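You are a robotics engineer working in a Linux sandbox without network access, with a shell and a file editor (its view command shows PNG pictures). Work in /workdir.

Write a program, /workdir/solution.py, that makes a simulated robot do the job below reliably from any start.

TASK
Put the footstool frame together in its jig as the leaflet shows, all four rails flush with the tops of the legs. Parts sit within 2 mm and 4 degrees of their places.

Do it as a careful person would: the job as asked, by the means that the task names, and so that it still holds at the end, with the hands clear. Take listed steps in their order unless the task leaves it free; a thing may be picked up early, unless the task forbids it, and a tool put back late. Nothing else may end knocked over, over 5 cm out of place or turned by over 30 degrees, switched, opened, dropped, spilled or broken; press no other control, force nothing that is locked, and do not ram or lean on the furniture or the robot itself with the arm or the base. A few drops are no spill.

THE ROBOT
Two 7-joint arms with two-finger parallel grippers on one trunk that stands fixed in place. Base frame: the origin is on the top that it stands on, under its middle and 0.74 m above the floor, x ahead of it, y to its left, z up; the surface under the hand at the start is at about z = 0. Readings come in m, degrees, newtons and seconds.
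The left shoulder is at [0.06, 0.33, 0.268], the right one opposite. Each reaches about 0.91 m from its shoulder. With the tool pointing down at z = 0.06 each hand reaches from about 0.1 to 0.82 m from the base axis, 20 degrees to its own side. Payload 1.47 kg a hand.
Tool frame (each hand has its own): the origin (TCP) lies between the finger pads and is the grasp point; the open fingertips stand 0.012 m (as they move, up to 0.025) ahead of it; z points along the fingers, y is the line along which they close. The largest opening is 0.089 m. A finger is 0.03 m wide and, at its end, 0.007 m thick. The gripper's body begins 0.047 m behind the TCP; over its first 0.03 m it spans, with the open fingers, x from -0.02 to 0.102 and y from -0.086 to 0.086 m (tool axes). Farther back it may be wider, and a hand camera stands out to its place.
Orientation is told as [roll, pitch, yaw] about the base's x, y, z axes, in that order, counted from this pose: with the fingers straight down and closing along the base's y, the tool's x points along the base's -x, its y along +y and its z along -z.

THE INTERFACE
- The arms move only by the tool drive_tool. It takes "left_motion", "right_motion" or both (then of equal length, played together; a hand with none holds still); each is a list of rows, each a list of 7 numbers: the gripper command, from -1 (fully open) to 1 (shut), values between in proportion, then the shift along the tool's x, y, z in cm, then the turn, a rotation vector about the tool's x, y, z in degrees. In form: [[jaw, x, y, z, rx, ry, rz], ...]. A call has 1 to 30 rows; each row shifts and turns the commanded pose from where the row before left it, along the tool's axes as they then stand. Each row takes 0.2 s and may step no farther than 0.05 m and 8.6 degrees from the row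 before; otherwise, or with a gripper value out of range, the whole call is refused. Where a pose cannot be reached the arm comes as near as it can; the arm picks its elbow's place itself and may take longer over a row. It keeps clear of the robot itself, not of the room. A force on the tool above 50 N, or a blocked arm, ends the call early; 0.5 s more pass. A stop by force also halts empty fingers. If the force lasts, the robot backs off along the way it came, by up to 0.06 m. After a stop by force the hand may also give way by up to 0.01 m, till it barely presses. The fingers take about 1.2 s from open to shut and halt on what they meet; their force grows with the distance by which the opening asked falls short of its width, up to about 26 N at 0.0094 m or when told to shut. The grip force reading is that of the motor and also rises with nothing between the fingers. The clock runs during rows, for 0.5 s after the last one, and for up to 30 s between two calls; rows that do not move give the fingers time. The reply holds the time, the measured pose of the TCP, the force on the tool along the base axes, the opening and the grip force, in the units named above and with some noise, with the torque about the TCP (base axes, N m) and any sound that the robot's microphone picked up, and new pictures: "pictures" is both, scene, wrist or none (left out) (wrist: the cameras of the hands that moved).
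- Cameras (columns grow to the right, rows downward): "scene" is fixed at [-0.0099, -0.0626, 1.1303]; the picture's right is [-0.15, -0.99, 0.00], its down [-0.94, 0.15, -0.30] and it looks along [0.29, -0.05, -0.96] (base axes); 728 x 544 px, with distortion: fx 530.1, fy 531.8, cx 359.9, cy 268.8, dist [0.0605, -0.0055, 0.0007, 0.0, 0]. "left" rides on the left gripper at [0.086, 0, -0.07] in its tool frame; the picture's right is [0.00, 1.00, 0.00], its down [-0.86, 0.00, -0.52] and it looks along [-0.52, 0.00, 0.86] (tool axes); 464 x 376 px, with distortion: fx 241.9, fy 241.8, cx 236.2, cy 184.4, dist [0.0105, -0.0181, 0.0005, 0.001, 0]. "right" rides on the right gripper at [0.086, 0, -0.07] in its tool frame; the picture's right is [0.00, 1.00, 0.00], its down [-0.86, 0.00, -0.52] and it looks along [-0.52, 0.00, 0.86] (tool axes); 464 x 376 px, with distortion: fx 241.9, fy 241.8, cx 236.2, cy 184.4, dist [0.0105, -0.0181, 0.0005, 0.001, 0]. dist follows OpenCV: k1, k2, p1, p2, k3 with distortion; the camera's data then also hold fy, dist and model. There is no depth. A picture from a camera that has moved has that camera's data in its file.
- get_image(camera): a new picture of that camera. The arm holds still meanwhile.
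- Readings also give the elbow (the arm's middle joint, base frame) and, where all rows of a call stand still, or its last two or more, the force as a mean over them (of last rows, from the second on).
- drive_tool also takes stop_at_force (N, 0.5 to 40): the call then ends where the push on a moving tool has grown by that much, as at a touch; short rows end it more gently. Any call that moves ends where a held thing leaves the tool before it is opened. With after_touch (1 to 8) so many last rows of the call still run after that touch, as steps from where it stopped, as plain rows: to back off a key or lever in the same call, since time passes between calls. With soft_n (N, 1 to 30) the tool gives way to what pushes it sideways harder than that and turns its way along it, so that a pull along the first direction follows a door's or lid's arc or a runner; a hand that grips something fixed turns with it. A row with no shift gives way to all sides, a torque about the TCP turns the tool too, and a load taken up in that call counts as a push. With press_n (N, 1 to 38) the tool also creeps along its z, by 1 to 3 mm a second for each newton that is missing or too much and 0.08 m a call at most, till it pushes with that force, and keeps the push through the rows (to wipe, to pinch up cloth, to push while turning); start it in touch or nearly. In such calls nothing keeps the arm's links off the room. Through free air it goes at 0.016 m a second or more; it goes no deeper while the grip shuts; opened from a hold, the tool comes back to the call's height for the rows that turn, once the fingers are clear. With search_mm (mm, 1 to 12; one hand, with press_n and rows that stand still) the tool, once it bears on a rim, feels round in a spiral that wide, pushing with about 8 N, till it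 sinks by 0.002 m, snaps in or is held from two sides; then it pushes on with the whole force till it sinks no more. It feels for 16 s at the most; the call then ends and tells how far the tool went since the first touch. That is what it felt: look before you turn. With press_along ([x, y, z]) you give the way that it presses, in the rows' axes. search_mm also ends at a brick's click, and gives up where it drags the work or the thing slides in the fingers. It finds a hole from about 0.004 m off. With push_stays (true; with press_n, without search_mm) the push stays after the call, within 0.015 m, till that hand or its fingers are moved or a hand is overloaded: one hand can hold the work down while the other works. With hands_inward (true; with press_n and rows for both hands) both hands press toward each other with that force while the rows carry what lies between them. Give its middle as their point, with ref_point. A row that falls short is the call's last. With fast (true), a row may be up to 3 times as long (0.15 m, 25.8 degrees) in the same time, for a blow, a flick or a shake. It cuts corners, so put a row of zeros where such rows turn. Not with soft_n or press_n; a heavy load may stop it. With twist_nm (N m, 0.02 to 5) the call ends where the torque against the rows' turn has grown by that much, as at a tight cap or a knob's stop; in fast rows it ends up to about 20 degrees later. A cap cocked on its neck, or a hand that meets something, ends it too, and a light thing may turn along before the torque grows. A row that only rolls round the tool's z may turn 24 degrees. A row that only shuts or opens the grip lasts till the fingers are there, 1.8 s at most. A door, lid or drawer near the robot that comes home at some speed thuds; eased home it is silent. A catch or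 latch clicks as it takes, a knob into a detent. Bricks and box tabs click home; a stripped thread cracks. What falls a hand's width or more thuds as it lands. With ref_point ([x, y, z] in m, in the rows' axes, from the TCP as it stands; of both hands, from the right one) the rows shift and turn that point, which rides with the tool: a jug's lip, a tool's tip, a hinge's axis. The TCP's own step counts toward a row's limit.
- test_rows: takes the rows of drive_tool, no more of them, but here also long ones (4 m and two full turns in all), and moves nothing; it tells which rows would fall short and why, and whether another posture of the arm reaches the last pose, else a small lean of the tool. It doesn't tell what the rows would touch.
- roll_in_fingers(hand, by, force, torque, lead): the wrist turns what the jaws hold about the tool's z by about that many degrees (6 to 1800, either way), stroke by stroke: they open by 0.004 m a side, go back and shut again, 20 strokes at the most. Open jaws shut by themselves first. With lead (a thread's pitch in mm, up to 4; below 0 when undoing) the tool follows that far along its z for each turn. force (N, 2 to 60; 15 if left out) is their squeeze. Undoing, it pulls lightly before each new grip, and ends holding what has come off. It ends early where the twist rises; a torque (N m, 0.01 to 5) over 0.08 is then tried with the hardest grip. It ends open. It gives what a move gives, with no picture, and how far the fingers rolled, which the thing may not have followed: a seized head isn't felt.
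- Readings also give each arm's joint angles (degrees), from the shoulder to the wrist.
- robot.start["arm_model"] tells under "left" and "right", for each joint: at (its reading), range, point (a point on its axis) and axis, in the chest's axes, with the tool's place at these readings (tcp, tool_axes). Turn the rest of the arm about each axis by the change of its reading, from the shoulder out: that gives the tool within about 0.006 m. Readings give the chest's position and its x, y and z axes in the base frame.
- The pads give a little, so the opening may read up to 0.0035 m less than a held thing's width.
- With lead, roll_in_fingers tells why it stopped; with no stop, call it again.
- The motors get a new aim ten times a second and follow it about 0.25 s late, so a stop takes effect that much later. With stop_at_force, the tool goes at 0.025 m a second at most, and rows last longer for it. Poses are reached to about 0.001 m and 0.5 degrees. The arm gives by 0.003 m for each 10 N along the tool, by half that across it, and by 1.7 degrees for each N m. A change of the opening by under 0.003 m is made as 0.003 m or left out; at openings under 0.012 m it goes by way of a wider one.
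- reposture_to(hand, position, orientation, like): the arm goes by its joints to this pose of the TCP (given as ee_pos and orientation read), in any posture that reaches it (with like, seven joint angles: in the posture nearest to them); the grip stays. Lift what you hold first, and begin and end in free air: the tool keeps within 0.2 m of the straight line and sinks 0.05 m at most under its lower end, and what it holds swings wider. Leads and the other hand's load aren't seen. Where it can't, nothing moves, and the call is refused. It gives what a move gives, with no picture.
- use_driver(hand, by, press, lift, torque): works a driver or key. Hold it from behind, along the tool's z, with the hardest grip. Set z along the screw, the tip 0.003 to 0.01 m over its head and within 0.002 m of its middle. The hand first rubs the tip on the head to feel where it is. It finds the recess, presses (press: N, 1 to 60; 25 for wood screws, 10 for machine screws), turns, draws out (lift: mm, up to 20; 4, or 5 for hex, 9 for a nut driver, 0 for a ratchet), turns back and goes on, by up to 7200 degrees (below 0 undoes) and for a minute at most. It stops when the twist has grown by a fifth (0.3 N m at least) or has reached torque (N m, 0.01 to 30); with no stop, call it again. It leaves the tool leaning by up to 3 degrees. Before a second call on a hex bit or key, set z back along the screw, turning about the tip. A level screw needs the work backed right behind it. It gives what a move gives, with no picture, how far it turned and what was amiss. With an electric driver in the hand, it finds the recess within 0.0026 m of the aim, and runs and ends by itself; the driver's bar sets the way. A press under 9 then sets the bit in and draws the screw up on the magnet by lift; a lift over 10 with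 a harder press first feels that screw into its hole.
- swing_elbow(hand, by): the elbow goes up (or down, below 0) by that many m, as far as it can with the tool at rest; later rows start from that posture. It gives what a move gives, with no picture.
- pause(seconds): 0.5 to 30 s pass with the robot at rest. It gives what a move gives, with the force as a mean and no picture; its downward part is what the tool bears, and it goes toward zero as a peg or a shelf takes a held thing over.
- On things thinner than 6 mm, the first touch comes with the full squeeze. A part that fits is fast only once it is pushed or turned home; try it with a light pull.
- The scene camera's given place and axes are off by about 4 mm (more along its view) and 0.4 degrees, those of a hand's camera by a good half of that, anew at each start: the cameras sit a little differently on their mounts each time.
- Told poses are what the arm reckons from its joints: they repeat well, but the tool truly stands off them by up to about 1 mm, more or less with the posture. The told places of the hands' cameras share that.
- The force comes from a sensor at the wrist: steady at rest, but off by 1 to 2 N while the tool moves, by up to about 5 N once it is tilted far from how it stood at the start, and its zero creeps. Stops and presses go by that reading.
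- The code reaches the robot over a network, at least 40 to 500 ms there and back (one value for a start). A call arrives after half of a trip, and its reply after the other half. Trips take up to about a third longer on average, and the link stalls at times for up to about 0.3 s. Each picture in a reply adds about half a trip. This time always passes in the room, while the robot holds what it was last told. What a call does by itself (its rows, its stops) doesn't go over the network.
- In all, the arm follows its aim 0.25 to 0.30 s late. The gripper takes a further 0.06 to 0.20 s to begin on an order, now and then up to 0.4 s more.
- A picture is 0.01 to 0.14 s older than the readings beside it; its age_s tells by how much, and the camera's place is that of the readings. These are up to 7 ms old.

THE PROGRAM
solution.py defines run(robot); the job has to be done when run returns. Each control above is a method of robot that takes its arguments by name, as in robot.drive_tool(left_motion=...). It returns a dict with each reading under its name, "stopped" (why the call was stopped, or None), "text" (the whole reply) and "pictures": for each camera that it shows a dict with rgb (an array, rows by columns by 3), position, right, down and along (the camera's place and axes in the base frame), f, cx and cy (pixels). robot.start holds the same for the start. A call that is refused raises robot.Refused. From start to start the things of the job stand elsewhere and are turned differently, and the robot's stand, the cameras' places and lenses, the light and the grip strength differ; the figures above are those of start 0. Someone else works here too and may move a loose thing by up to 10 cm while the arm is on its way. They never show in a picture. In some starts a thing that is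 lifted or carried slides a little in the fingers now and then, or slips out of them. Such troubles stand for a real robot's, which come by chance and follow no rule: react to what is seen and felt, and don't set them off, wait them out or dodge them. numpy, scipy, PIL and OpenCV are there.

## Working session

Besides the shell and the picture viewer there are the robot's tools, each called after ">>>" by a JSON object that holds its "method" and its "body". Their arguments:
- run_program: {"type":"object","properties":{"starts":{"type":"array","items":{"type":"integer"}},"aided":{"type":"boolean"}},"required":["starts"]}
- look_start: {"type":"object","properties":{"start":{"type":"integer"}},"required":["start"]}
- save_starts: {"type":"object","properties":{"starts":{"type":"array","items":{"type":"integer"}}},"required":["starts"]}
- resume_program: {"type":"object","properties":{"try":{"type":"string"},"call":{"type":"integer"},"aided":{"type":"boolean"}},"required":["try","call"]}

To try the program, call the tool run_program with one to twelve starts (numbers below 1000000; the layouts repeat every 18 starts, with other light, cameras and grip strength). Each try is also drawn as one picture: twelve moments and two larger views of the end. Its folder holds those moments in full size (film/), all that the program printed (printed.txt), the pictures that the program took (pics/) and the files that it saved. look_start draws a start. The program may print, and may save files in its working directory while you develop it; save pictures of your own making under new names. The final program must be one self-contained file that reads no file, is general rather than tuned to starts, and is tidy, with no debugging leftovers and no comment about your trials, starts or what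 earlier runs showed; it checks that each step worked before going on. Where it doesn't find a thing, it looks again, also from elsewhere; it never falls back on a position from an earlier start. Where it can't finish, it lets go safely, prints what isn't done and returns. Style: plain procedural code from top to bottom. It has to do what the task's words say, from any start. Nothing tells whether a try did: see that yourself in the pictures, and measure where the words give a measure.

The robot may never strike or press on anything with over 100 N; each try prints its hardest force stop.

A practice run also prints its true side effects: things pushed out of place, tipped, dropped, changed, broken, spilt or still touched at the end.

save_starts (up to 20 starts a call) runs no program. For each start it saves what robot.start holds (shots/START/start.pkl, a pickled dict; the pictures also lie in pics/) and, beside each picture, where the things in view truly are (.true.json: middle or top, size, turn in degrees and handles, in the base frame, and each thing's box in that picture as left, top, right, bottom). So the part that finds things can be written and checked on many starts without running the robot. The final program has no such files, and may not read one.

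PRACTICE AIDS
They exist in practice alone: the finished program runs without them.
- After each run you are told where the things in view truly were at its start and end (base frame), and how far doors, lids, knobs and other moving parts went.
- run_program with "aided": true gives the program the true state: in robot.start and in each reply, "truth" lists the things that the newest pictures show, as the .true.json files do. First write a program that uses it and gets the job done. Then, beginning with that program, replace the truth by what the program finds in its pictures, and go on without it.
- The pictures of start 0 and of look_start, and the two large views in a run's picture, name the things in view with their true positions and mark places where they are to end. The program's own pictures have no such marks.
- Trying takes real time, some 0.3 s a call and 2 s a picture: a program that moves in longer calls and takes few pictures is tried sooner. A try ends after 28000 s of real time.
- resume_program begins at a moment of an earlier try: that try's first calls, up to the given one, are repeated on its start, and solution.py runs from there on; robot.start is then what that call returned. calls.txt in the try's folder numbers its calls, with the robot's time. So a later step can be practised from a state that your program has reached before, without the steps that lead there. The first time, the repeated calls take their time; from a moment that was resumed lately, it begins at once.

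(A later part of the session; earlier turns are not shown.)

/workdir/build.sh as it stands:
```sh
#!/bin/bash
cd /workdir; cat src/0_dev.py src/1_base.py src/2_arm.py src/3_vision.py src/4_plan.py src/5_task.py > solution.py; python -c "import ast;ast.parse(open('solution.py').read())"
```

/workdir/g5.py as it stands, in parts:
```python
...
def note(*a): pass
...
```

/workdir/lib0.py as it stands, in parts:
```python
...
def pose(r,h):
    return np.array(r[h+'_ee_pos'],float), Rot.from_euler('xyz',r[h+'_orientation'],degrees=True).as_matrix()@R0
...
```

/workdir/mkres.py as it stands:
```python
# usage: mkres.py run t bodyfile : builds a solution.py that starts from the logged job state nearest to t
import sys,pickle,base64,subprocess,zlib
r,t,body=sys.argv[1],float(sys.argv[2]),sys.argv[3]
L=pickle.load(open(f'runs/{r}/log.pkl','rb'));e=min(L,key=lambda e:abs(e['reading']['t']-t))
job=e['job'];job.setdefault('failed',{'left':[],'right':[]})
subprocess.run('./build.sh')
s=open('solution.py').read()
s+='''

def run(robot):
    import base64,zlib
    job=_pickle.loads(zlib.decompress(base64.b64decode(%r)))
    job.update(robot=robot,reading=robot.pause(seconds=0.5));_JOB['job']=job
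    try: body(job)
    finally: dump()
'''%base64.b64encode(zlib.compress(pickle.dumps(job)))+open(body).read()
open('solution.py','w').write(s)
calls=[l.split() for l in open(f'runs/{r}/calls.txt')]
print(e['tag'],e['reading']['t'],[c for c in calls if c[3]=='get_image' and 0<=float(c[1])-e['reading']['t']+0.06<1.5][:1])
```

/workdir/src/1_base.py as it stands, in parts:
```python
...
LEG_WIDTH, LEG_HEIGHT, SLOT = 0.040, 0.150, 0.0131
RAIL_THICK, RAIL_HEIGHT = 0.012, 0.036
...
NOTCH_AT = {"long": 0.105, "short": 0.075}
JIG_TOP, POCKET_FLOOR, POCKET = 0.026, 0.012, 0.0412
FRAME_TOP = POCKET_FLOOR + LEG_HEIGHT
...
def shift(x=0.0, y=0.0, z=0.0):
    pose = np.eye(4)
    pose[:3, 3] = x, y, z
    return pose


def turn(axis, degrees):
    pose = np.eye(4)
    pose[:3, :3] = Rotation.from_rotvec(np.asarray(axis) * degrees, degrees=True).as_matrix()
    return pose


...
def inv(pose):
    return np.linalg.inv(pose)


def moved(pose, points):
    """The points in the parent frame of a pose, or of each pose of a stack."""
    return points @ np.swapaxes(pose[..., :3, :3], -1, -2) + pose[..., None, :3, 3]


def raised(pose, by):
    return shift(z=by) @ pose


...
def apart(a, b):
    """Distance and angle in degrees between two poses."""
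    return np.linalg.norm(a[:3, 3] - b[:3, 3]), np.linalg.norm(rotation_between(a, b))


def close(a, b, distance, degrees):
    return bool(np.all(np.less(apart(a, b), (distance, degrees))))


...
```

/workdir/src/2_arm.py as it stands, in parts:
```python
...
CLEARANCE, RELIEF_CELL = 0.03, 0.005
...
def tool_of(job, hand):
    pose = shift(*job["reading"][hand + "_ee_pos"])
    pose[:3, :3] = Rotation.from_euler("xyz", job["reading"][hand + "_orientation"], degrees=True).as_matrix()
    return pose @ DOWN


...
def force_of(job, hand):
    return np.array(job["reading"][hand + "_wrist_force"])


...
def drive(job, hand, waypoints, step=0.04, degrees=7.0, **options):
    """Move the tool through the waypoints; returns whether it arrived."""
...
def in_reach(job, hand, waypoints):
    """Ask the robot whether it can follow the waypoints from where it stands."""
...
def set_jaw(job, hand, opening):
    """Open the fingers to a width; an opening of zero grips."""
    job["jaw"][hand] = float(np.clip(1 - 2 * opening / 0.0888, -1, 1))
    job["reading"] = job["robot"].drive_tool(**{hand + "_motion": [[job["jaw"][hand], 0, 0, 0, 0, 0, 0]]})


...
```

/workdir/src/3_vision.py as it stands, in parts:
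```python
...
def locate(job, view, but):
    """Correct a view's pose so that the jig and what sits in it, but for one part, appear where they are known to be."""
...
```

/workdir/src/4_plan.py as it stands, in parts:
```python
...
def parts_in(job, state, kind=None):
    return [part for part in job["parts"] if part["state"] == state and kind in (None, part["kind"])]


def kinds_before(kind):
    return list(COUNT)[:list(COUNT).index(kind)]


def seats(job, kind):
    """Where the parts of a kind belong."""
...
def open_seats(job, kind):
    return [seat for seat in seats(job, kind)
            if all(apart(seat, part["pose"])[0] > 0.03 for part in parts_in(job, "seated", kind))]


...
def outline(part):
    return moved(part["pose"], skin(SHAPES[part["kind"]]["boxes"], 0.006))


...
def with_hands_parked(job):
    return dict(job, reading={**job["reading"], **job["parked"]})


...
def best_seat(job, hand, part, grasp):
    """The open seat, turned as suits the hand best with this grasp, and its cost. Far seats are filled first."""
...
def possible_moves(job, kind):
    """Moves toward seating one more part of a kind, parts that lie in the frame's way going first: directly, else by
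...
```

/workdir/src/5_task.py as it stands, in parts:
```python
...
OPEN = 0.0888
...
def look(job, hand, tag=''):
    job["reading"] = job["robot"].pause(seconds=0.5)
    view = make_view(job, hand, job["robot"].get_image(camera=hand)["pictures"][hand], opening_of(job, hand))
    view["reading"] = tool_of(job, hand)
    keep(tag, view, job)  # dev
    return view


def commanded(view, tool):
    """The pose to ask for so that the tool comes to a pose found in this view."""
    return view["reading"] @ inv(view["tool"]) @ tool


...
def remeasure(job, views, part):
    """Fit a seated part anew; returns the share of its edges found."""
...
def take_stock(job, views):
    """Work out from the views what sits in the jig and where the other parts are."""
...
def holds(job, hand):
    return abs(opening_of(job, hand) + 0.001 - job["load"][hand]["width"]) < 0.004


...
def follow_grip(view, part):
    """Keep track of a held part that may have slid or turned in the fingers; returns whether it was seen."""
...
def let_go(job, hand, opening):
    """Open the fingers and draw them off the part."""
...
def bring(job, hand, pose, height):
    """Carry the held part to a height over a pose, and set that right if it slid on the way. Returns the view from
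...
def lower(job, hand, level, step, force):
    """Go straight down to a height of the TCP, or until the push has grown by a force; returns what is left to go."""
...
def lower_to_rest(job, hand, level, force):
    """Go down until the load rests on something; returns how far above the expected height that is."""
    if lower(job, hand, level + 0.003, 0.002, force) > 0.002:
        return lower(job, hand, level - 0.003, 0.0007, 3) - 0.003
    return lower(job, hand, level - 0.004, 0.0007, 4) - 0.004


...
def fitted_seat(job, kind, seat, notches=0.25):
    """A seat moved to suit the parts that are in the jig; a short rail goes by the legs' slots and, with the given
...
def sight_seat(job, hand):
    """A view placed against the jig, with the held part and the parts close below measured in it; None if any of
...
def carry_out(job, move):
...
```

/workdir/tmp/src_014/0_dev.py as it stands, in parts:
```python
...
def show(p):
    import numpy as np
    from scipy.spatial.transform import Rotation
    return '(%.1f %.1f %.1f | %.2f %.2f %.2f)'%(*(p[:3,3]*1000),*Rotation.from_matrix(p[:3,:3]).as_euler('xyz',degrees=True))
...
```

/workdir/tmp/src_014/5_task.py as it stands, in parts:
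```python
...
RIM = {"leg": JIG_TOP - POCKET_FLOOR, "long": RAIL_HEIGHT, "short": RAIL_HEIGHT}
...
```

>>> {"method": "resume_program", "body": {"try": "014_start0", "call": 325}}

```text
start 0: the program ran to its end; ended at 530 s after 63 calls; force stops 0; side effects: stool short is still touched; picture: runs/016_start0/film.png
truly, at the start (base frame, m): slotted leg middle [0.321, 0.193, 0.075], turned 25.0 degrees; slotted leg middle [0.153, 0.176, 0.075], turned -66.0 degrees; slotted leg middle [0.362, 0.371, 0.075], turned 124.0 degrees; slotted leg middle [0.237, 0.368, 0.075], turned -40.0 degrees; long oak rail middle [0.287, -0.263, 0.018], turned -2.0 degrees; short walnut rail middle [0.395, -0.315, 0.018], turned 171.0 degrees; long oak rail middle [0.36, -0.545, 0.018], turned 179.0 degrees; short walnut rail middle [0.249, -0.406, 0.018], turned -167.0 degrees; footstool leaflet middle [0.62, -0.015, 0.133], turned -86.0 degrees
truly, at the end (base frame, m): slotted leg middle [0.405, -0.155, 0.087], turned 0.0 degrees; slotted leg middle [0.255, -0.155, 0.087], turned -90.0 degrees; slotted leg middle [0.405, 0.055, 0.087], turned 90.0 degrees; slotted leg middle [0.255, 0.055, 0.087], turned 180.0 degrees; long oak rail middle [0.255, -0.049, 0.144], turned 90.0 degrees; short walnut rail middle [0.331, 0.055, 0.219], turned 180.0 degrees; long oak rail middle [0.405, -0.049, 0.144], turned -90.0 degrees; short walnut rail middle [0.249, -0.406, 0.018], turned -167.0 degrees; footstool leaflet middle [0.62, -0.015, 0.133], turned -86.0 degrees
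 -2.3, 65.5, 54.1]
x [1.8 0.  0. ] [ 0.2 -0.6  0.6] [0. 0. 0.] [18.4, 3.8, 34.6, 111.6, -2.3, 65.5, 54.1]
x [1.6 0.  0. ] [ 0.4 -0.6  0.6] [0. 0. 0.] [18.4, 3.8, 34.6, 111.6, -2.3, 65.5, 54.1]
x [1.4 0.  0. ] [ 0.6 -0.6  0.6] [0. 0. 0.] [18.4, 3.8, 34.6, 111.6, -2.3, 65.5, 54.1]
x [1.2 0.  0. ] [ 0.8 -0.6  0.6] [0. 0. 0.] [18.4, 3.8, 34.6, 111.6, -2.3, 65.5, 54.1]
x [1. 0. 0.] [-0.  -1.   0.8] [0. 0. 0.] [18.5, 3.7, 34.6, 111.8, -2.3, 65.4, 54.2]
x [0.8 0.  0. ] [ 0.3 -0.9  0.8] [0. 0. 0.] [18.5, 3.7, 34.6, 111.8, -2.3, 65.4, 54.2]
x [0.6 0.  0. ] [ 0.5 -0.9  0.8] [0. 0. 0.] [18.5, 3.7, 34.6, 111.8, -2.3, 65.4, 54.2]
x [0.4 0.  0. ] [ 0.7 -0.9  0.8] [0. 0. 0.] [18.5, 3.7, 34.6, 111.8, -2.3, 65.4, 54.2]
x [0.2 0.  0. ] [ 0.9 -0.9  0.8] [0. 0. 0.] [18.5, 3.7, 34.6, 111.8, -2.3, 65.4, 54.2]
x [0. 0. 0.] [-0.1 -0.9  0.1] [0. 0. 0.] [18.5, 3.5, 34.7, 111.8, -2.2, 65.5, 54.2]
down [0.  0.  2.4] [ 0.  -0.9  0.5] [0. 0. 0.] [18.5, 3.6, 34.7, 112.1, -2.3, 65.1, 54.3]
down [0.  0.  4.8] [ 0.  -0.8  0.6] [0. 0. 0.] [18.6, 3.8, 34.7, 112.4, -2.4, 64.7, 54.3]
down [0.  0.  7.2] [-0.3 -0.7  0.6] [0. 0. 0.] [18.6, 3.9, 34.7, 112.7, -2.4, 64.3, 54.4]
up [0. 0. 0.] [ 0.1 -0.6  0.5] [-0.1 -0.   0. ] [18.5, 3.5, 34.6, 111.8, -2.2, 65.5, 54.2]
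down [0.  0.  2.4] [ 0.1 -0.9  0.2] [0. 0. 0.] [18.6, 3.6, 34.6, 112.1, -2.3, 65.1, 54.3]
down [0.  0.  4.8] [ 0.1 -0.9  0.4] [0. 0. 0.] [18.6, 3.8, 34.6, 112.4, -2.4, 64.7, 54.3]
down [0.  0.  7.2] [ 0.  -0.6  0.8] [0. 0. 0.] [18.6, 3.9, 34.6, 112.7, -2.4, 64.3, 54.4]
up [0. 0. 0.] [-0.3 -0.5  0.1] [0. 0. 0.] [18.6, 3.4, 34.6, 111.9, -2.1, 65.5, 54.2]
down [0.  0.  2.4] [ 0.  -0.7  0.5] [0. 0. 0.] [18.6, 3.6, 34.6, 112.2, -2.2, 65.1, 54.2]
down [0.  0.  4.8] [-0.2 -0.5  0.6] [0. 0. 0.] [18.6, 3.7, 34.6, 112.5, -2.3, 64.7, 54.3]
down [0.  0.  7.2] [-0.2 -0.6  0.9] [-0.1 -0.   0. ] [18.6, 3.8, 34.6, 112.8, -2.4, 64.3, 54.4]
up [0. 0. 0.] [-0.1 -0.6 -0. ] [0. 0. 0.] [18.6, 3.4, 34.5, 111.9, -2.1, 65.5, 54.2]
slow [0.  0.  2.4] [-0.1 -0.6  0.6] [0. 0. 0.] [18.6, 3.6, 34.5, 112.2, -2.2, 65.0, 54.2]
wait [0.  0.  2.4] [-0.1 -0.6  0.5] [0. 0. 0.] [18.6, 3.6, 34.5, 112.2, -2.2, 65.0, 54.2]
slow [0.  0.  4.8] [-0.1 -0.6  1.2] [0. 0. 0.] [18.7, 3.7, 34.5, 112.5, -2.3, 64.6, 54.3]
wait [0.  0.  4.8] [-0.1 -0.6  1. ] [0. 0. 0.] [18.7, 3.7, 34.5, 112.5, -2.3, 64.6, 54.3]
slow [0.  0.  7.2] [ 0.  -0.6  0.2] [0. 0. 0.] [18.7, 3.8, 34.5, 112.7, -2.4, 64.4, 54.3]
wait [0.  0.  7.2] [ 0.  -0.5  0.4] [0. 0. 0.] [18.7, 3.8, 34.5, 112.7, -2.4, 64.3, 54.3]
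```

```bash
cd /workdir && cat runs/016_start0/printed.txt | cut -c1-140
```

```text
null [0. 0. 0.] [-0.1 -0.1  0.5] [0. 0. 0.] [18.4, 3.4, 34.7, 112.0, -2.1, 65.4, 54.1]
null [0. 0. 0.] [-0.1 -0.1  0.4] [0. 0. 0.] [18.4, 3.4, 34.7, 112.0, -2.1, 65.4, 54.1]
null [0. 0. 0.] [-0.1 -0.1  0.4] [0. 0. 0.] [18.4, 3.4, 34.7, 112.0, -2.1, 65.4, 54.1]
y [0.  0.2 0. ] [-0.1 -0.3  0.4] [0. 0. 0.] [18.4, 3.4, 34.7, 112.0, -2.1, 65.4, 54.1]
y [0.  0.4 0. ] [-0.1 -0.5  0.4] [0. 0. 0.] [18.4, 3.4, 34.7, 112.0, -2.1, 65.4, 54.1]
y [0.  0.6 0. ] [-0.1 -0.6  0.4] [0. 0. 0.] [18.4, 3.4, 34.7, 112.0, -2.1, 65.4, 54.1]
y [0.  0.8 0. ] [-0.1 -0.9  0.4] [0. 0. 0.] [18.4, 3.4, 34.7, 112.0, -2.1, 65.4, 54.1]
y [0. 1. 0.] [-0.1 -1.   0.4] [0. 0. 0.] [18.4, 3.4, 34.7, 112.0, -2.1, 65.4, 54.1]
y [0.  1.2 0. ] [-0.4 -0.2  0.5] [0. 0. 0.] [18.4, 3.1, 34.6, 112.2, -2.0, 65.4, 53.9]
y [0.  1.4 0. ] [-0.4 -0.6  0.5] [0. 0. 0.] [18.4, 3.2, 34.6, 112.2, -2.0, 65.4, 54.0]
y [0.  1.6 0. ] [-0.4 -0.7  0.5] [0. 0. 0.] [18.4, 3.2, 34.6, 112.2, -2.0, 65.4, 54.0]
y [0.  1.8 0. ] [-0.4 -0.9  0.5] [0. 0. 0.] [18.4, 3.2, 34.6, 112.2, -2.0, 65.4, 54.0]
y [0. 2. 0.] [-0.4 -1.1  0.5] [0. 0. 0.] [18.4, 3.2, 34.6, 112.2, -2.0, 65.4, 54.0]
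y [0.  1.8 0. ] [-0.4 -0.9  0.5] [0. 0. 0.] [18.4, 3.2, 34.6, 112.2, -2.0, 65.4, 54.0]
y [0.  1.6 0. ] [-0.4 -0.8  0.5] [0. 0. 0.] [18.4, 3.2, 34.6, 112.2, -2.0, 65.4, 54.0]
y [0.  1.4 0. ] [-0.4 -0.6  0.5] [0. 0. 0.] [18.4, 3.2, 34.6, 112.2, -2.0, 65.4, 54.0]
y [0.  1.2 0. ] [-0.4 -0.3  0.5] [0. 0. 0.] [18.4, 3.2, 34.6, 112.2, -2.0, 65.4, 54.0]
y [0. 1. 0.] [-0.4 -0.2  0.5] [0. 0. 0.] [18.4, 3.2, 34.6, 112.2, -2.0, 65.4, 54.0]
y [0.  0.8 0. ] [-0.4  0.1  0.5] [0. 0. 0.] [18.4, 3.2, 34.6, 112.2, -2.0, 65.4, 54.0]
y [0.  0.6 0. ] [-0.2 -0.8  0.8] [0. 0. 0.] [18.5, 3.4, 34.7, 112.0, -2.1, 65.4, 54.1]
y [0.  0.4 0. ] [-0.2 -0.4  0.7] [0. 0. 0.] [18.4, 3.4, 34.7, 112.0, -2.1, 65.4, 54.1]
y [0.  0.2 0. ] [-0.2 -0.2  0.7] [0. 0. 0.] [18.4, 3.4, 34.7, 112.0, -2.1, 65.4, 54.1]
y [0. 0. 0.] [-0.2 -0.   0.7] [0. 0. 0.] [18.4, 3.4, 34.7, 112.0, -2.1, 65.4, 54.1]
x [0.2 0.  0. ] [-0.4 -0.   0.7] [0. 0. 0.] [18.4, 3.4, 34.7, 112.0, -2.1, 65.4, 54.1]
x [0.4 0.  0. ] [-0.6 -0.   0.7] [0. 0. 0.] [18.4, 3.4, 34.7, 112.0, -2.1, 65.4, 54.1]
x [0.6 0.  0. ] [ 0.3 -0.8  0.4] [0. 0. 0.] [18.5, 3.7, 34.6, 111.7, -2.3, 65.5, 54.2]
x [0.8 0.  0. ] [ 0.2 -0.7  0.3] [0. 0. 0.] [18.5, 3.7, 34.6, 111.7, -2.3, 65.5, 54.2]
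x [1. 0. 0.] [-0.  -0.7  0.4] [0. 0. 0.] [18.5, 3.7, 34.6, 111.7, -2.3, 65.5, 54.2]
x [1.2 0.  0. ] [-0.2 -0.7  0.3] [0. 0. 0.] [18.5, 3.7, 34.6, 111.7, -2.3, 65.5, 54.2]
x [1.4 0.  0. ] [-0.4 -0.7  0.3] [0. 0. 0.] [18.5, 3.7, 34.6, 111.7, -2.3, 65.5, 54.2]
x [1.6 0.  0. ] [ 0.5 -0.6  0.6] [0. 0. 0.] [18.4, 3.8, 34.6, 111.6, -2.3, 65.5, 54.1]
x [1.8 0.  0. ] [ 0.2 -0.6  0.6] [0. 0. 0.] [18.4, 3.8, 34.6, 111.6, -2.3, 65.5, 54.1]
x [2. 0. 0.] [-0.  -0.6  0.6] [0. 0. 0.] [18.4, 3.8, 34.6, 111.6, -2.3, 65.5, 54.1]
x [1.8 0.  0. ] [ 0.2 -0.6  0.6] [0. 0. 0.] [18.4, 3.8, 34.6, 111.6, -2.3, 65.5, 54.1]
x [1.6 0.  0. ] [ 0.4 -0.6  0.6] [0. 0. 0.] [18.4, 3.8, 34.6, 111.6, -2.3, 65.5, 54.1]
x [1.4 0.  0. ] [ 0.6 -0.6  0.6] [0. 0. 0.] [18.4, 3.8, 34.6, 111.6, -2.3, 65.5, 54.1]
x [1.2 0.  0. ] [ 0.8 -0.6  0.6] [0. 0. 0.] [18.4, 3.8, 34.6, 111.6, -2.3, 65.5, 54.1]
x [1. 0. 0.] [-0.  -1.   0.8] [0. 0. 0.] [18.5, 3.7, 34.6, 111.8, -2.3, 65.4, 54.2]
x [0.8 0.  0. ] [ 0.3 -0.9  0.8] [0. 0. 0.] [18.5, 3.7, 34.6, 111.8, -2.3, 65.4, 54.2]
x [0.6 0.  0. ] [ 0.5 -0.9  0.8] [0. 0. 0.] [18.5, 3.7, 34.6, 111.8, -2.3, 65.4, 54.2]
x [0.4 0.  0. ] [ 0.7 -0.9  0.8] [0. 0. 0.] [18.5, 3.7, 34.6, 111.8, -2.3, 65.4, 54.2]
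x [0.2 0.  0. ] [ 0.9 -0.9  0.8] [0. 0. 0.] [18.5, 3.7, 34.6, 111.8, -2.3, 65.4, 54.2]
x [0. 0. 0.] [-0.1 -0.9  0.1] [0. 0. 0.] [18.5, 3.5, 34.7, 111.8, -2.2, 65.5, 54.2]
down [0.  0.  2.4] [ 0.  -0.9  0.5] [0. 0. 0.] [18.5, 3.6, 34.7, 112.1, -2.3, 65.1, 54.3]
down [0.  0.  4.8] [ 0.  -0.8  0.6] [0. 0. 0.] [18.6, 3.8, 34.7, 112.4, -2.4, 64.7, 54.3]
down [0.  0.  7.2] [-0.3 -0.7  0.6] [0. 0. 0.] [18.6, 3.9, 34.7, 112.7, -2.4, 64.3, 54.4]
up [0. 0. 0.] [ 0.1 -0.6  0.5] [-0.1 -0.   0. ] [18.5, 3.5, 34.6, 111.8, -2.2, 65.5, 54.2]
down [0.  0.  2.4] [ 0.1 -0.9  0.2] [0. 0. 0.] [18.6, 3.6, 34.6, 112.1, -2.3, 65.1, 54.3]
down [0.  0.  4.8] [ 0.1 -0.9  0.4] [0. 0. 0.] [18.6, 3.8, 34.6, 112.4, -2.4, 64.7, 54.3]
down [0.  0.  7.2] [ 0.  -0.6  0.8] [0. 0. 0.] [18.6, 3.9, 34.6, 112.7, -2.4, 64.3, 54.4]
up [0. 0. 0.] [-0.3 -0.5  0.1] [0. 0. 0.] [18.6, 3.4, 34.6, 111.9, -2.1, 65.5, 54.2]
down [0.  0.  2.4] [ 0.  -0.7  0.5] [0. 0. 0.] [18.6, 3.6, 34.6, 112.2, -2.2, 65.1, 54.2]
down [0.  0.  4.8] [-0.2 -0.5  0.6] [0. 0. 0.] [18.6, 3.7, 34.6, 112.5, -2.3, 64.7, 54.3]
down [0.  0.  7.2] [-0.2 -0.6  0.9] [-0.1 -0.   0. ] [18.6, 3.8, 34.6, 112.8, -2.4, 64.3, 54.4]
up [0. 0. 0.] [-0.1 -0.6 -0. ] [0. 0. 0.] [18.6, 3.4, 34.5, 111.9, -2.1, 65.5, 54.2]
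slow [0.  0.  2.4] [-0.1 -0.6  0.6] [0. 0. 0.] [18.6, 3.6, 34.5, 112.2, -2.2, 65.0, 54.2]
wait [0.  0.  2.4] [-0.1 -0.6  0.5] [0. 0. 0.] [18.6, 3.6, 34.5, 112.2, -2.2, 65.0, 54.2]
slow [0.  0.  4.8] [-0.1 -0.6  1.2] [0. 0. 0.] [18.7, 3.7, 34.5, 112.5, -2.3, 64.6, 54.3]
wait [0.  0.  4.8] [-0.1 -0.6  1. ] [0. 0. 0.] [18.7, 3.7, 34.5, 112.5, -2.3, 64.6, 54.3]
slow [0.  0.  7.2] [ 0.  -0.6  0.2] [0. 0. 0.] [18.7, 3.8, 34.5, 112.7, -2.4, 64.4, 54.3]
wait [0.  0.  7.2] [ 0.  -0.5  0.4] [0. 0. 0.] [18.7, 3.8, 34.5, 112.7, -2.4, 64.3, 54.3]
```

```bash
cd /workdir && cat > ed.py <<'EOF'
def sub(f,a,b,n=1):
    s=open(f).read(); assert s.count(a)>=1,(f,a); 
    if n==1: assert s.count(a)==1,(f,a,s.count(a))
    open(f,'w').write(s.replace(a,b))
def between(f,a,b,new):
    s=open(f).read(); i=s.index(a); j=s.index(b,i) if b else len(s)
    open(f,'w').write(s[:i]+new+s[j:])
B,A,V,P,T=['src/%s.py'%n for n in('1_base','2_arm','3_vision','4_plan','5_task')]
EOF
python - <<'EOF'
from ed import *
between(A,'def creep(job, hand, goal, points):','def in_reach(','''def nudge(job, hand, change):
    """Make a small change of pose. The arm leaves out very small moves, so it is made on a short way up and down."""
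    goal = change @ job["aim"][hand]
    return drive(job, hand, [raised(goal, 0.003), goal], step=0.001, degrees=1, stop_at_force=5)


def creep(job, hand, goal, points):
    """Bring points that ride on the tool to where they are at the goal, going by the readings."""
    for _ in range(4):
        tool = tool_of(job, hand)
        note('   creep', np.round(moved(goal - tool, points) * 1000, 1).tolist())  # dev
        if (np.abs(moved(goal - tool, points)) < [0.00025, 0.00025, 0.0008]).all() or not nudge(job, hand, goal @ inv(tool)):
            return


''')
between(T,'def is_home(job, part):','def take_stock(','''def astray(job, part):
    """How far a rail in the frame is out lengthwise, as a shift."""
    seat = fitted_seat(job, part["kind"], min(seats(job, part["kind"]), key=lambda seat: apart(seat, part["pose"])[0]))
    return seat[:3, 0] * (inv(seat) @ part["pose"])[0, 3]


def is_home(job, part):
    """Whether a part sits in a seat and flush, with nothing missing beneath it. Until a short rail holds it, a long
    rail has to be true enough lengthwise to take one."""
    kind = part["kind"]
    if any(open_seats(job, other) for other in kinds_before(kind)):
        return False
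    level = np.mean([leg["pose"][2, 3] for leg in parts_in(job, "seated", "leg")]) + LEG_HEIGHT / 2
    proud = outline(part)[:, 2].max() - (job["jig"][2, 3] + FRAME_TOP if kind == "leg" else level)
    note('home?', kind, round(min(apart(seat, part["pose"])[0] for seat in seats(job, kind)) * 1000, 1), round(proud * 1000, 1), np.round(astray(job, part) * 1000, 2))  # dev
    if kind == "long" and not parts_in(job, "seated", "short") and np.linalg.norm(astray(job, part)) > 0.0009:
        return False
    return proud < 0.002 and any(apart(seat, part["pose"])[0] < 0.003 for seat in seats(job, kind))


''')
between(T,'RIMS = {"leg"','def fitted_seat','''RIM = {"leg": JIG_TOP - POCKET_FLOOR, "long": RAIL_HEIGHT, "short": RAIL_HEIGHT}
NOTCH_RIM, NOTCH_LEAD = RAIL_HEIGHT / 2, 0.006


''')
between(T,'def sight_seat(job, hand):','# ---------------------------------------------------------------- the job','''def sight_frame(job, view, part):
    """Place a view against the jig and measure in it the seated parts close below; returns whether that worked."""
    if not locate(job, view, part):
        return False
    for other in parts_in(job, "seated"):
        if other is not part and apart(other["pose"], view["camera"])[0] < 0.24:
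            remeasure(job, [view], other)
    return True


def line_up(job, hand, seat, near, far, aside=0j):
    """Bring the held part over its seat, with its joint on the camera's side and its other joint at these heights;
    returns whether it is there. The seat is only measured while the part is clear of it, as the legs lean at a touch."""
    part = job["load"][hand]
    kind, half = part["kind"], NOTCH_AT.get(part["kind"], 1)
    joints = np.outer([-1, 1], half * X) if kind != "leg" else np.outer([-1], LEG_HEIGHT / 2 * Z)
    tilt = np.degrees((far - near) / (2 * half)) * np.sign(part["grip"][0, 0])
    for _ in range(4):
        view = look(job, hand, 'seat')
        if not holds(job, hand) or not follow_grip(view, part):
            return False
        if near > RIM[kind]:
            if not sight_frame(job, view, part):
                return False
            part["correction"] = commanded(view, np.eye(4))
        target = fitted_seat(job, kind, seat, 0.25 if near > RIM[kind] else 0.75)
        goal = part["correction"] @ target @ shift(aside.real, aside.imag, (near + far) / 2) @ turn(Y, tilt) @ inv(part["grip"])
        note('line up', show(inv(part["correction"] @ target) @ view["reading"] @ part["grip"]), 'target', show(inv(job["jig"]) @ target))  # dev
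        if close(goal, view["reading"], 0.008 if near > RIM[kind] else 0.03, 3):
            drive(job, hand, [raised(goal, 0.003), goal], step=0.0015, degrees=0.5, stop_at_force=5)
            creep(job, hand, goal, moved(part["grip"], joints))
            return holds(job, hand)
        drive(job, hand, [raised(goal, 0.004)], step=0.004, degrees=2, stop_at_force=5)
    return False


def bearing(job, hand):
    """The upward force on the tool, and the torque that would turn a part between the pads."""
    return np.array([force_of(job, hand)[2], job["reading"][hand + "_wrist_torque"] @ tool_of(job, hand)[:3, 1]])


def pass_rim(job, hand, seat, near, far, free):
    """Ease the held part down past the heights of a rim, looking again and aiming a little differently each time
    that it is held up; returns whether it got past."""
    for attempt in range(18):
        aside = 0.00035 * np.sqrt(attempt) * np.exp(2.4j * attempt)
        if not line_up(job, hand, seat, near + 0.0028, far + 0.0028, aside):
            return False
        hover = tool_of(job, hand)[2, 3]
        left = lower(job, hand, hover - 0.0062, 0.0008, 4 + 0.2 * attempt)
        note('TAP', job["load"][hand]["kind"], near, attempt, round(left * 1000, 1), np.round(bearing(job, hand) - free, 2))  # dev
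        if not job["reading"]["stopped"] and (np.abs(bearing(job, hand) - free) < (2.2, 0.2)).all():
            return holds(job, hand)
        drive(job, hand, [raised(job["aim"][hand], hover - job["aim"][hand][2, 3])], step=0.003)
    return False


def seen_seated(job, hand, part):
    """Look at a part that was just put in; returns whether it could be measured there."""
    view = look(job, hand, 'seated')
    return sight_frame(job, view, part) and remeasure(job, [view], part) > 0.55


def seat_load(job, hand):
    """Put the held part into a seat and let go; returns whether it is in. A short rail's notches are led into the
    long rails' one after the other, and a long rail is slid until its notches stand true in the legs."""
    part = job["load"][hand]
    kind = part["kind"]
    seat, cost = best_seat(with_hands_parked(job), hand, part, inv(part["grip"]))
    if np.isinf(cost) or bring(job, hand, seat, RIM[kind] + CLEARANCE) is None:
        return False
    free, rims = bearing(job, hand), [(RIM[kind], RIM[kind])]
    if kind == "short":
        rims += [(NOTCH_RIM, NOTCH_RIM + NOTCH_LEAD), (NOTCH_RIM - NOTCH_LEAD, NOTCH_RIM)]
    if not all(pass_rim(job, hand, seat, near, far, free) for near, far in rims) or not line_up(job, hand, seat, 0.005, 0.005):
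        return False
    home = part["correction"] @ seat @ inv(part["grip"])
    if lower_to_rest(job, hand, home[2, 3], 7) > 0.002 or not holds(job, hand):
        return False
    part["pose"], part["state"] = fitted_seat(job, kind, seat, 0.75), "seated"
    for _ in range(4 if kind == "long" else 0):
        if not seen_seated(job, hand, part) or np.linalg.norm(astray(job, part)) < 0.00025:
            break
        note('true up', np.round(astray(job, part) * 1000, 2))  # dev
        nudge(job, hand, shift(*-astray(job, part)))
    let_go(job, hand, part["width"] + 0.02)
    set_jaw(job, hand, OPEN)
    return seen_seated(job, hand, part) and is_home(job, part)


''')
EOF
cat > tmp/b3.py <<'EOF'

def body(job):
    hand='right';part=job['load'][hand]
    drive(job,hand,[raised(job['aim'][hand],0.04)],step=0.005)
    print(seat_load(job,hand))
    kind='short'
    print(carry_out(job,next(possible_moves(job,kind))))
EOF
python mkres.py 014_start0 460.2 tmp/b3.py
```

```text
seat 460.2 [['325', '460.3', 's', 'get_image']]
```

>>> {"method": "resume_program", "body": {"try": "014_start0", "call": 325}}

```text
start 0: the program ran to its end; ended at 646 s after 119 calls; force stops 0; side effects: none; picture: runs/017_start0/film.png
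truly, at the start (base frame, m): slotted leg middle [0.321, 0.193, 0.075], turned 25.0 degrees; slotted leg middle [0.153, 0.176, 0.075], turned -66.0 degrees; slotted leg middle [0.362, 0.371, 0.075], turned 124.0 degrees; slotted leg middle [0.237, 0.368, 0.075], turned -40.0 degrees; long oak rail middle [0.287, -0.263, 0.018], turned -2.0 degrees; short walnut rail middle [0.395, -0.315, 0.018], turned 171.0 degrees; long oak rail middle [0.36, -0.545, 0.018], turned 179.0 degrees; short walnut rail middle [0.249, -0.406, 0.018], turned -167.0 degrees; footstool leaflet middle [0.62, -0.015, 0.133], turned -86.0 degrees
truly, at the end (base frame, m): slotted leg middle [0.405, -0.155, 0.087], turned 0.0 degrees; slotted leg middle [0.255, -0.155, 0.087], turned -90.0 degrees; slotted leg middle [0.405, 0.055, 0.087], turned 90.0 degrees; slotted leg middle [0.255, 0.055, 0.087], turned -180.0 degrees; long oak rail middle [0.255, -0.05, 0.144], turned 90.0 degrees; short walnut rail middle [0.33, 0.055, 0.144], turned -180.0 degrees; long oak rail middle [0.405, -0.05, 0.144], turned -90.0 degrees; short walnut rail middle [0.331, -0.155, 0.144], turned -180.0 degrees; footstool leaflet middle [0.62, -0.015, 0.133], turned -86.0 degrees
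]]
[592|258]    creep [[0.3, 0.3, 1.0], [0.2, 0.0, -0.3]]
[596|269] lower 6.8 -> -0.8 [ 1.  -0.6 -0.4] [0.1, 0.11, 0.0]
[596|269] TAP short 0.018 0 -0.8 [ 0.   -0.02]
[598|274] grip (-0.1 -0.0 -0.3 | -0.00 -0.24 0.01) 0.91 local (-0.0 -0.0 0.1 | -0.00 0.05 -0.01) 0.85
[598|274] line up (-0.1 0.2 16.7 | -0.07 -2.20 -0.02) target (-0.1 -105.1 144.0 | -0.03 -0.01 179.90)
[600|280]    creep [[0.2, 0.4, -1.1], [0.2, 0.3, -0.8]]
[602|286]    creep [[0.0, -0.3, 0.9], [0.0, -0.6, 1.2]]
[605|291]    creep [[0.0, -0.0, -0.4], [0.0, -0.1, -0.1]]
[607|298] not arrived right [0.0019 0.2509] stopped in row 8 (right hand): the force on the tool changed by as much as was asked; the commanded pose now lies on the row's line, as far along as the tool got
[607|298] lower 6.0 -> 1.9 [ 0.8 -0.6 -0.6] [0.09, 0.07, -0.03]
[607|298] TAP short 0.011999999999999999 0 1.9 [-0.2   0.02]
[609|305] grip (0.0 -0.0 0.2 | -0.00 0.06 0.01) 0.9 local (0.0 -0.0 0.2 | -0.00 0.06 0.01) 0.9
[609|305] line up (0.3 -0.0 18.1 | -0.06 -2.60 0.06) target (-0.1 -105.1 144.0 | -0.03 -0.01 179.90)
[612|311]    creep [[0.3, -0.2, 0.6], [0.3, -0.1, -0.2]]
[614|316]    creep [[-0.7, -0.0, -0.3], [-0.6, 0.2, 0.2]]
[616|320]    creep [[0.5, 0.1, 0.2], [0.6, 0.3, 0.7]]
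[618|324]    creep [[0.2, -0.0, -0.0], [0.3, 0.2, 0.5]]
[622|332] lower 6.8 -> -0.1 [ 1.1 -0.5 -0.5] [0.1, 0.07, -0.03]
[622|332] TAP short 0.011999999999999999 1 -0.1 [-0.1   0.02]
[624|337] grip (-0.1 0.1 0.4 | 0.00 0.09 -0.01) 0.87 local (-0.1 0.1 0.4 | 0.00 0.09 -0.01) 0.87
[624|337] line up (0.2 0.1 11.1 | -0.06 -2.50 0.04) target (-0.1 -105.1 144.0 | -0.03 -0.01 179.90)
[627|343]    creep [[0.7, -0.1, 0.2], [0.7, 0.0, 0.2]]
[629|347]    creep [[-0.5, -0.1, -0.1], [-0.5, -0.0, -0.1]]
[631|350]    creep [[0.0, -0.2, 0.9], [0.0, 0.0, 0.9]]
[633|355]    creep [[-0.3, 0.3, -0.4], [-0.3, 0.4, -0.4]]
[636|360] lower 2.2 -> -0.8 [ 0.7 -0.3 -0.7] [0.05, 0.1, -0.01]
[638|363] not arrived right [0.0042 0.1597] stopped in row 7 (right hand): the force on the tool changed by as much as was asked; the commanded pose now lies on the row's line, as far along as the tool got
[638|363] lower 6.9 -> 4.1 [ 0.7 -0.6  0.5] [0.08, 0.2, -0.02]
[646|373] locate (1.2 0.2 -0.5 | 0.00 0.05 -0.01) 0.9 507
[646|373] remeasure long (74.7 -0.1 143.8 | 0.18 -0.01 90.18) 0.94 85
[646|373] remeasure leg (74.5 -105.0 87.0 | 0.07 -0.02 0.10) 0.94 78
[646|373] remeasure short (0.2 -105.3 144.0 | -0.03 -0.02 180.00) 0.93 72
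[646|373] home? short 0.3 0.3 [ 0.4 -0.   0. ]
True
```

```bash
cd /workdir && cat runs/017_start0/printed.txt | cut -c1-150
```

```text
[467|13] elbow [ 18.5   4.6  34.7 113.4  -2.9  63.   54.2] [ 18.5   4.6  34.7 113.4  -3.   63.   54.1] [0.0004 0.2189]
[468|17] grip (0.0 0.1 2.1 | 0.00 0.17 0.00) 0.9 local (0.1 0.0 0.4 | -0.00 -0.40 0.01) 0.81
[470|21] grip (-0.0 0.0 1.1 | 0.00 0.42 -0.00) 0.88 local (0.1 -0.0 -1.2 | 0.00 -0.44 -0.01) 0.79
[470|21] locate (1.3 -0.0 -0.2 | 0.07 -0.03 0.03) 0.89 372
[470|21] remeasure long (74.8 0.2 144.0 | 0.05 0.00 89.98) 0.86 79
[470|21] remeasure leg (74.5 104.8 86.6 | 0.03 0.02 0.13) 0.93 35
[470|21] line up (-2.7 -0.8 64.9 | -0.10 0.06 0.15) target (-0.3 104.8 144.0 | -0.03 -0.01 179.98)
[474|30] grip (-0.0 -0.0 -0.2 | 0.00 0.18 -0.01) 0.82 local (0.0 -0.0 -1.1 | 0.00 -0.25 -0.00) 0.78
[474|30] locate (1.1 -0.3 0.0 | 0.04 -0.05 0.05) 0.89 318
[474|30] remeasure long (74.8 0.4 143.9 | 0.08 0.01 90.07) 0.91 69
[474|30] remeasure leg (74.6 104.7 86.6 | 0.05 0.01 0.43) 0.84 49
[474|30] line up (-0.1 -0.4 42.2 | -0.08 0.04 0.12) target (-0.3 104.9 144.0 | -0.03 -0.01 -180.00)
[477|33]    creep [[-0.2, -0.2, 0.7], [-0.2, 0.1, 0.8]]
[479|37]    creep [[-0.2, -0.0, 0.2], [-0.2, 0.3, 0.3]]
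[481|40]    creep [[0.6, -0.1, -0.3], [0.6, -1.1, -0.5]]
[483|42]    creep [[-0.3, 0.3, 0.2], [-0.3, 0.6, 0.3]]
[487|49] lower 6.5 -> -0.2 [ 0.4 -0.6 -1. ] [0.09, 0.05, 0.0]
[487|49] TAP short 0.036 0 -0.2 [-0.3  -0.06]
[488|53] grip (0.1 -0.1 -1.2 | -0.01 -0.60 0.02) 0.82 local (0.1 -0.1 -1.2 | -0.01 -0.60 0.02) 0.82
[488|53] line up (0.2 0.1 32.6 | -0.09 0.03 0.07) target (-0.4 105.1 144.0 | -0.03 -0.01 -179.92)
[492|58]    creep [[0.6, 0.1, -0.5], [0.6, -0.2, -0.2]]
[493|61]    creep [[-0.7, 0.1, 0.2], [-0.7, -0.2, 0.5]]
[495|64]    creep [[0.2, -0.6, 0.4], [0.2, -0.2, -0.3]]
[497|67]    creep [[-0.2, -0.2, -0.4], [-0.2, 0.0, 0.2]]
[500|70] lower 6.2 -> 0.7 [ 0.4 -1.2  1.2] [0.09, -0.05, -0.03]
[500|70] TAP short 0.018 0 0.7 [1.9  0.04]
[501|75] grip (0.0 -0.0 -0.6 | -0.00 0.09 0.01) 0.97 local (0.0 -0.0 -0.6 | -0.00 0.09 0.01) 0.97
[501|75] line up (0.0 -0.3 18.2 | 0.13 -1.85 0.04) target (-0.4 105.1 144.0 | -0.03 -0.01 -179.92)
[503|80]    creep [[0.1, -0.3, -0.6], [0.1, -0.2, -0.2]]
[505|85]    creep [[0.2, -0.3, -0.5], [0.2, -0.5, -0.1]]
[507|89]    creep [[1.2, 0.0, 2.3], [1.2, 0.1, 1.6]]
[510|94]    creep [[-0.7, 0.4, -0.8], [-0.7, 0.2, -1.5]]
[514|104] lower 6.2 -> 0.6 [0.9 0.2 0.5] [0.08, 0.18, -0.06]
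[514|104] TAP short 0.011999999999999999 0 0.6 [ 1.2  -0.19]
[515|109] grip (0.0 -0.0 -0.3 | -0.00 0.09 0.01) 0.94 local (0.0 -0.0 -0.3 | -0.00 0.09 0.01) 0.94
[515|109] line up (0.3 -0.2 12.3 | 0.04 -2.25 -0.18) target (-0.4 105.1 144.0 | -0.03 -0.01 -179.92)
[518|116]    creep [[0.5, 0.1, 0.4], [0.5, -0.3, -0.8]]
[520|121]    creep [[0.4, -0.2, -0.3], [0.4, 0.4, 0.1]]
[522|126]    creep [[-0.1, -0.4, 1.0], [-0.1, -0.1, 1.1]]
[524|132]    creep [[0.0, 0.5, -0.6], [0.0, 0.8, -0.2]]
[527|139] lower 2.1 -> -1.0 [ 0.6 -0.1 -0.7] [0.07, 0.07, -0.03]
[530|145] not arrived right [0.0023 0.2525] stopped in row 10 (right hand): the force on the tool changed by as much as was asked; the commanded pose 
[530|145] lower 6.8 -> 2.3 [ 0.6 -0.6  0.3] [0.1, 0.13, -0.02]
[537|157] locate (0.8 0.2 0.1 | 0.10 -0.01 0.05) 0.84 537
[537|157] remeasure long (74.8 -0.3 143.9 | 0.08 0.02 90.07) 0.93 84
[537|157] remeasure leg (74.4 104.8 86.6 | 0.02 0.02 0.44) 0.93 66
[537|157] remeasure short (-0.3 104.6 144.0 | -0.04 -0.01 -179.90) 0.85 62
[537|157] home? short 0.5 0.2 [ 0.09 -0.    0.  ]
True
[537|157] MOVE right short (248.5 -405.3 18.5 | 0.01 -0.03 -167.57) (-28.0 0.0 15.9 | 180.00 15.00 180.00) 10.1 0.032 []
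[545|169] recheck short (0.4 1.3 -0.1 | -0.00 -0.01 0.25) 0.79 116
[551|177] recheck short (0.5 -0.3 0.1 | -0.00 -0.01 -0.02) 0.83 117
[554|182] gripped 0.012 26.1 (-22.9 0.2 22.0 | -179.87 -14.98 -179.95) 0.95 [ 0.7 -0.6  0.1]
[562|203] grip (0.0 0.0 0.1 | 0.00 -0.12 0.02) 0.91 local (0.0 0.0 0.1 | 0.00 -0.12 0.02) 0.91
[564|208] grip (-0.0 -0.0 0.1 | -0.00 -0.06 0.00) 0.85 local (-0.0 -0.0 0.1 | -0.00 -0.06 0.00) 0.85
[564|208] locate (0.9 0.3 -0.7 | 0.04 0.11 0.01) 0.86 363
[564|208] remeasure long (74.8 -0.4 143.9 | 0.11 0.02 90.06) 0.88 76
[564|208] remeasure leg (74.5 -105.0 87.0 | 0.04 -0.02 -0.05) 0.95 60
[564|208] line up (-1.5 -0.5 67.5 | -0.06 0.11 -0.03) target (-0.2 -105.1 144.0 | -0.03 -0.01 179.99)
[569|218] grip (-0.1 0.0 0.2 | 0.00 -0.02 -0.01) 0.91 local (-0.1 0.0 0.2 | 0.00 -0.02 -0.01) 0.91
[569|219] locate (1.3 0.3 -0.4 | 0.03 0.02 0.00) 0.89 321
[569|219] remeasure long (74.8 -0.3 143.9 | 0.13 -0.00 90.11) 0.92 62
[569|219] remeasure leg (74.5 -105.0 87.1 | 0.05 -0.04 0.10) 0.91 66
[569|219] line up (0.4 0.2 43.3 | -0.07 0.01 -0.02) target (-0.2 -105.1 144.0 | -0.03 -0.01 179.98)
[571|222]    creep [[0.4, 0.3, -0.4], [0.4, 0.2, -0.4]]
[573|225]    creep [[-0.3, -0.1, 0.5], [-0.3, -0.2, 0.5]]
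[575|228]    creep [[-0.2, -0.2, -0.1], [-0.2, -0.3, -0.1]]
[577|231]    creep [[0.3, 0.0, 0.3], [0.3, -0.1, 0.1]]
[581|237] lower 6.4 -> -0.2 [ 0.6 -0.7 -0.6] [0.07, 0.09, 0.01]
[581|237] TAP short 0.036 0 -0.2 [-0.2 -0. ]
[582|241] grip (-0.0 0.0 0.2 | -0.00 -0.04 -0.02) 0.89 local (-0.0 0.0 0.2 | -0.00 -0.04 -0.02) 0.89
[582|241] line up (0.2 -0.0 32.3 | 0.02 -0.01 0.09) target (-0.1 -105.1 144.0 | -0.03 -0.01 179.90)
[586|246]    creep [[0.3, -0.1, 0.3], [0.3, 0.4, 0.6]]
[588|250]    creep [[0.1, -0.2, 0.2], [0.1, 0.3, 0.5]]
[590|253]    creep [[-0.4, 0.3, -0.5], [-0.4, -0.3, -0.2]]
[592|258]    creep [[0.3, 0.3, 1.0], [0.2, 0.0, -0.3]]
[596|269] lower 6.8 -> -0.8 [ 1.  -0.6 -0.4] [0.1, 0.11, 0.0]
[596|269] TAP short 0.018 0 -0.8 [ 0.   -0.02]
[598|274] grip (-0.1 -0.0 -0.3 | -0.00 -0.24 0.01) 0.91 local (-0.0 -0.0 0.1 | -0.00 0.05 -0.01) 0.85
[598|274] line up (-0.1 0.2 16.7 | -0.07 -2.20 -0.02) target (-0.1 -105.1 144.0 | -0.03 -0.01 179.90)
[600|280]    creep [[0.2, 0.4, -1.1], [0.2, 0.3, -0.8]]
[602|286]    creep [[0.0, -0.3, 0.9], [0.0, -0.6, 1.2]]
[605|291]    creep [[0.0, -0.0, -0.4], [0.0, -0.1, -0.1]]
[607|298] not arrived right [0.0019 0.2509] stopped in row 8 (right hand): the force on the tool changed by as much as was asked; the commanded pose n
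[607|298] lower 6.0 -> 1.9 [ 0.8 -0.6 -0.6] [0.09, 0.07, -0.03]
[607|298] TAP short 0.011999999999999999 0 1.9 [-0.2   0.02]
[609|305] grip (0.0 -0.0 0.2 | -0.00 0.06 0.01) 0.9 local (0.0 -0.0 0.2 | -0.00 0.06 0.01) 0.9
[609|305] line up (0.3 -0.0 18.1 | -0.06 -2.60 0.06) target (-0.1 -105.1 144.0 | -0.03 -0.01 179.90)
[612|311]    creep [[0.3, -0.2, 0.6], [0.3, -0.1, -0.2]]
[614|316]    creep [[-0.7, -0.0, -0.3], [-0.6, 0.2, 0.2]]
[616|320]    creep [[0.5, 0.1, 0.2], [0.6, 0.3, 0.7]]
[618|324]    creep [[0.2, -0.0, -0.0], [0.3, 0.2, 0.5]]
[622|332] lower 6.8 -> -0.1 [ 1.1 -0.5 -0.5] [0.1, 0.07, -0.03]
[622|332] TAP short 0.011999999999999999 1 -0.1 [-0.1   0.02]
[624|337] grip (-0.1 0.1 0.4 | 0.00 0.09 -0.01) 0.87 local (-0.1 0.1 0.4 | 0.00 0.09 -0.01) 0.87
[624|337] line up (0.2 0.1 11.1 | -0.06 -2.50 0.04) target (-0.1 -105.1 144.0 | -0.03 -0.01 179.90)
[627|343]    creep [[0.7, -0.1, 0.2], [0.7, 0.0, 0.2]]
[629|347]    creep [[-0.5, -0.1, -0.1], [-0.5, -0.0, -0.1]]
[631|350]    creep [[0.0, -0.2, 0.9], [0.0, 0.0, 0.9]]
[633|355]    creep [[-0.3, 0.3, -0.4], [-0.3, 0.4, -0.4]]
[636|360] lower 2.2 -> -0.8 [ 0.7 -0.3 -0.7] [0.05, 0.1, -0.01]
[638|363] not arrived right [0.0042 0.1597] stopped in row 7 (right hand): the force on the tool changed by as much as was asked; the commanded pose n
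[638|363] lower 6.9 -> 4.1 [ 0.7 -0.6  0.5] [0.08, 0.2, -0.02]
[646|373] locate (1.2 0.2 -0.5 | 0.00 0.05 -0.01) 0.9 507
[646|373] remeasure long (74.7 -0.1 143.8 | 0.18 -0.01 90.18) 0.94 85
[646|373] remeasure leg (74.5 -105.0 87.0 | 0.07 -0.02 0.10) 0.94 78
[646|373] remeasure short (0.2 -105.3 144.0 | -0.03 -0.02 180.00) 0.93 72
[646|373] home? short 0.3 0.3 [ 0.4 -0.   0. ]
True
```

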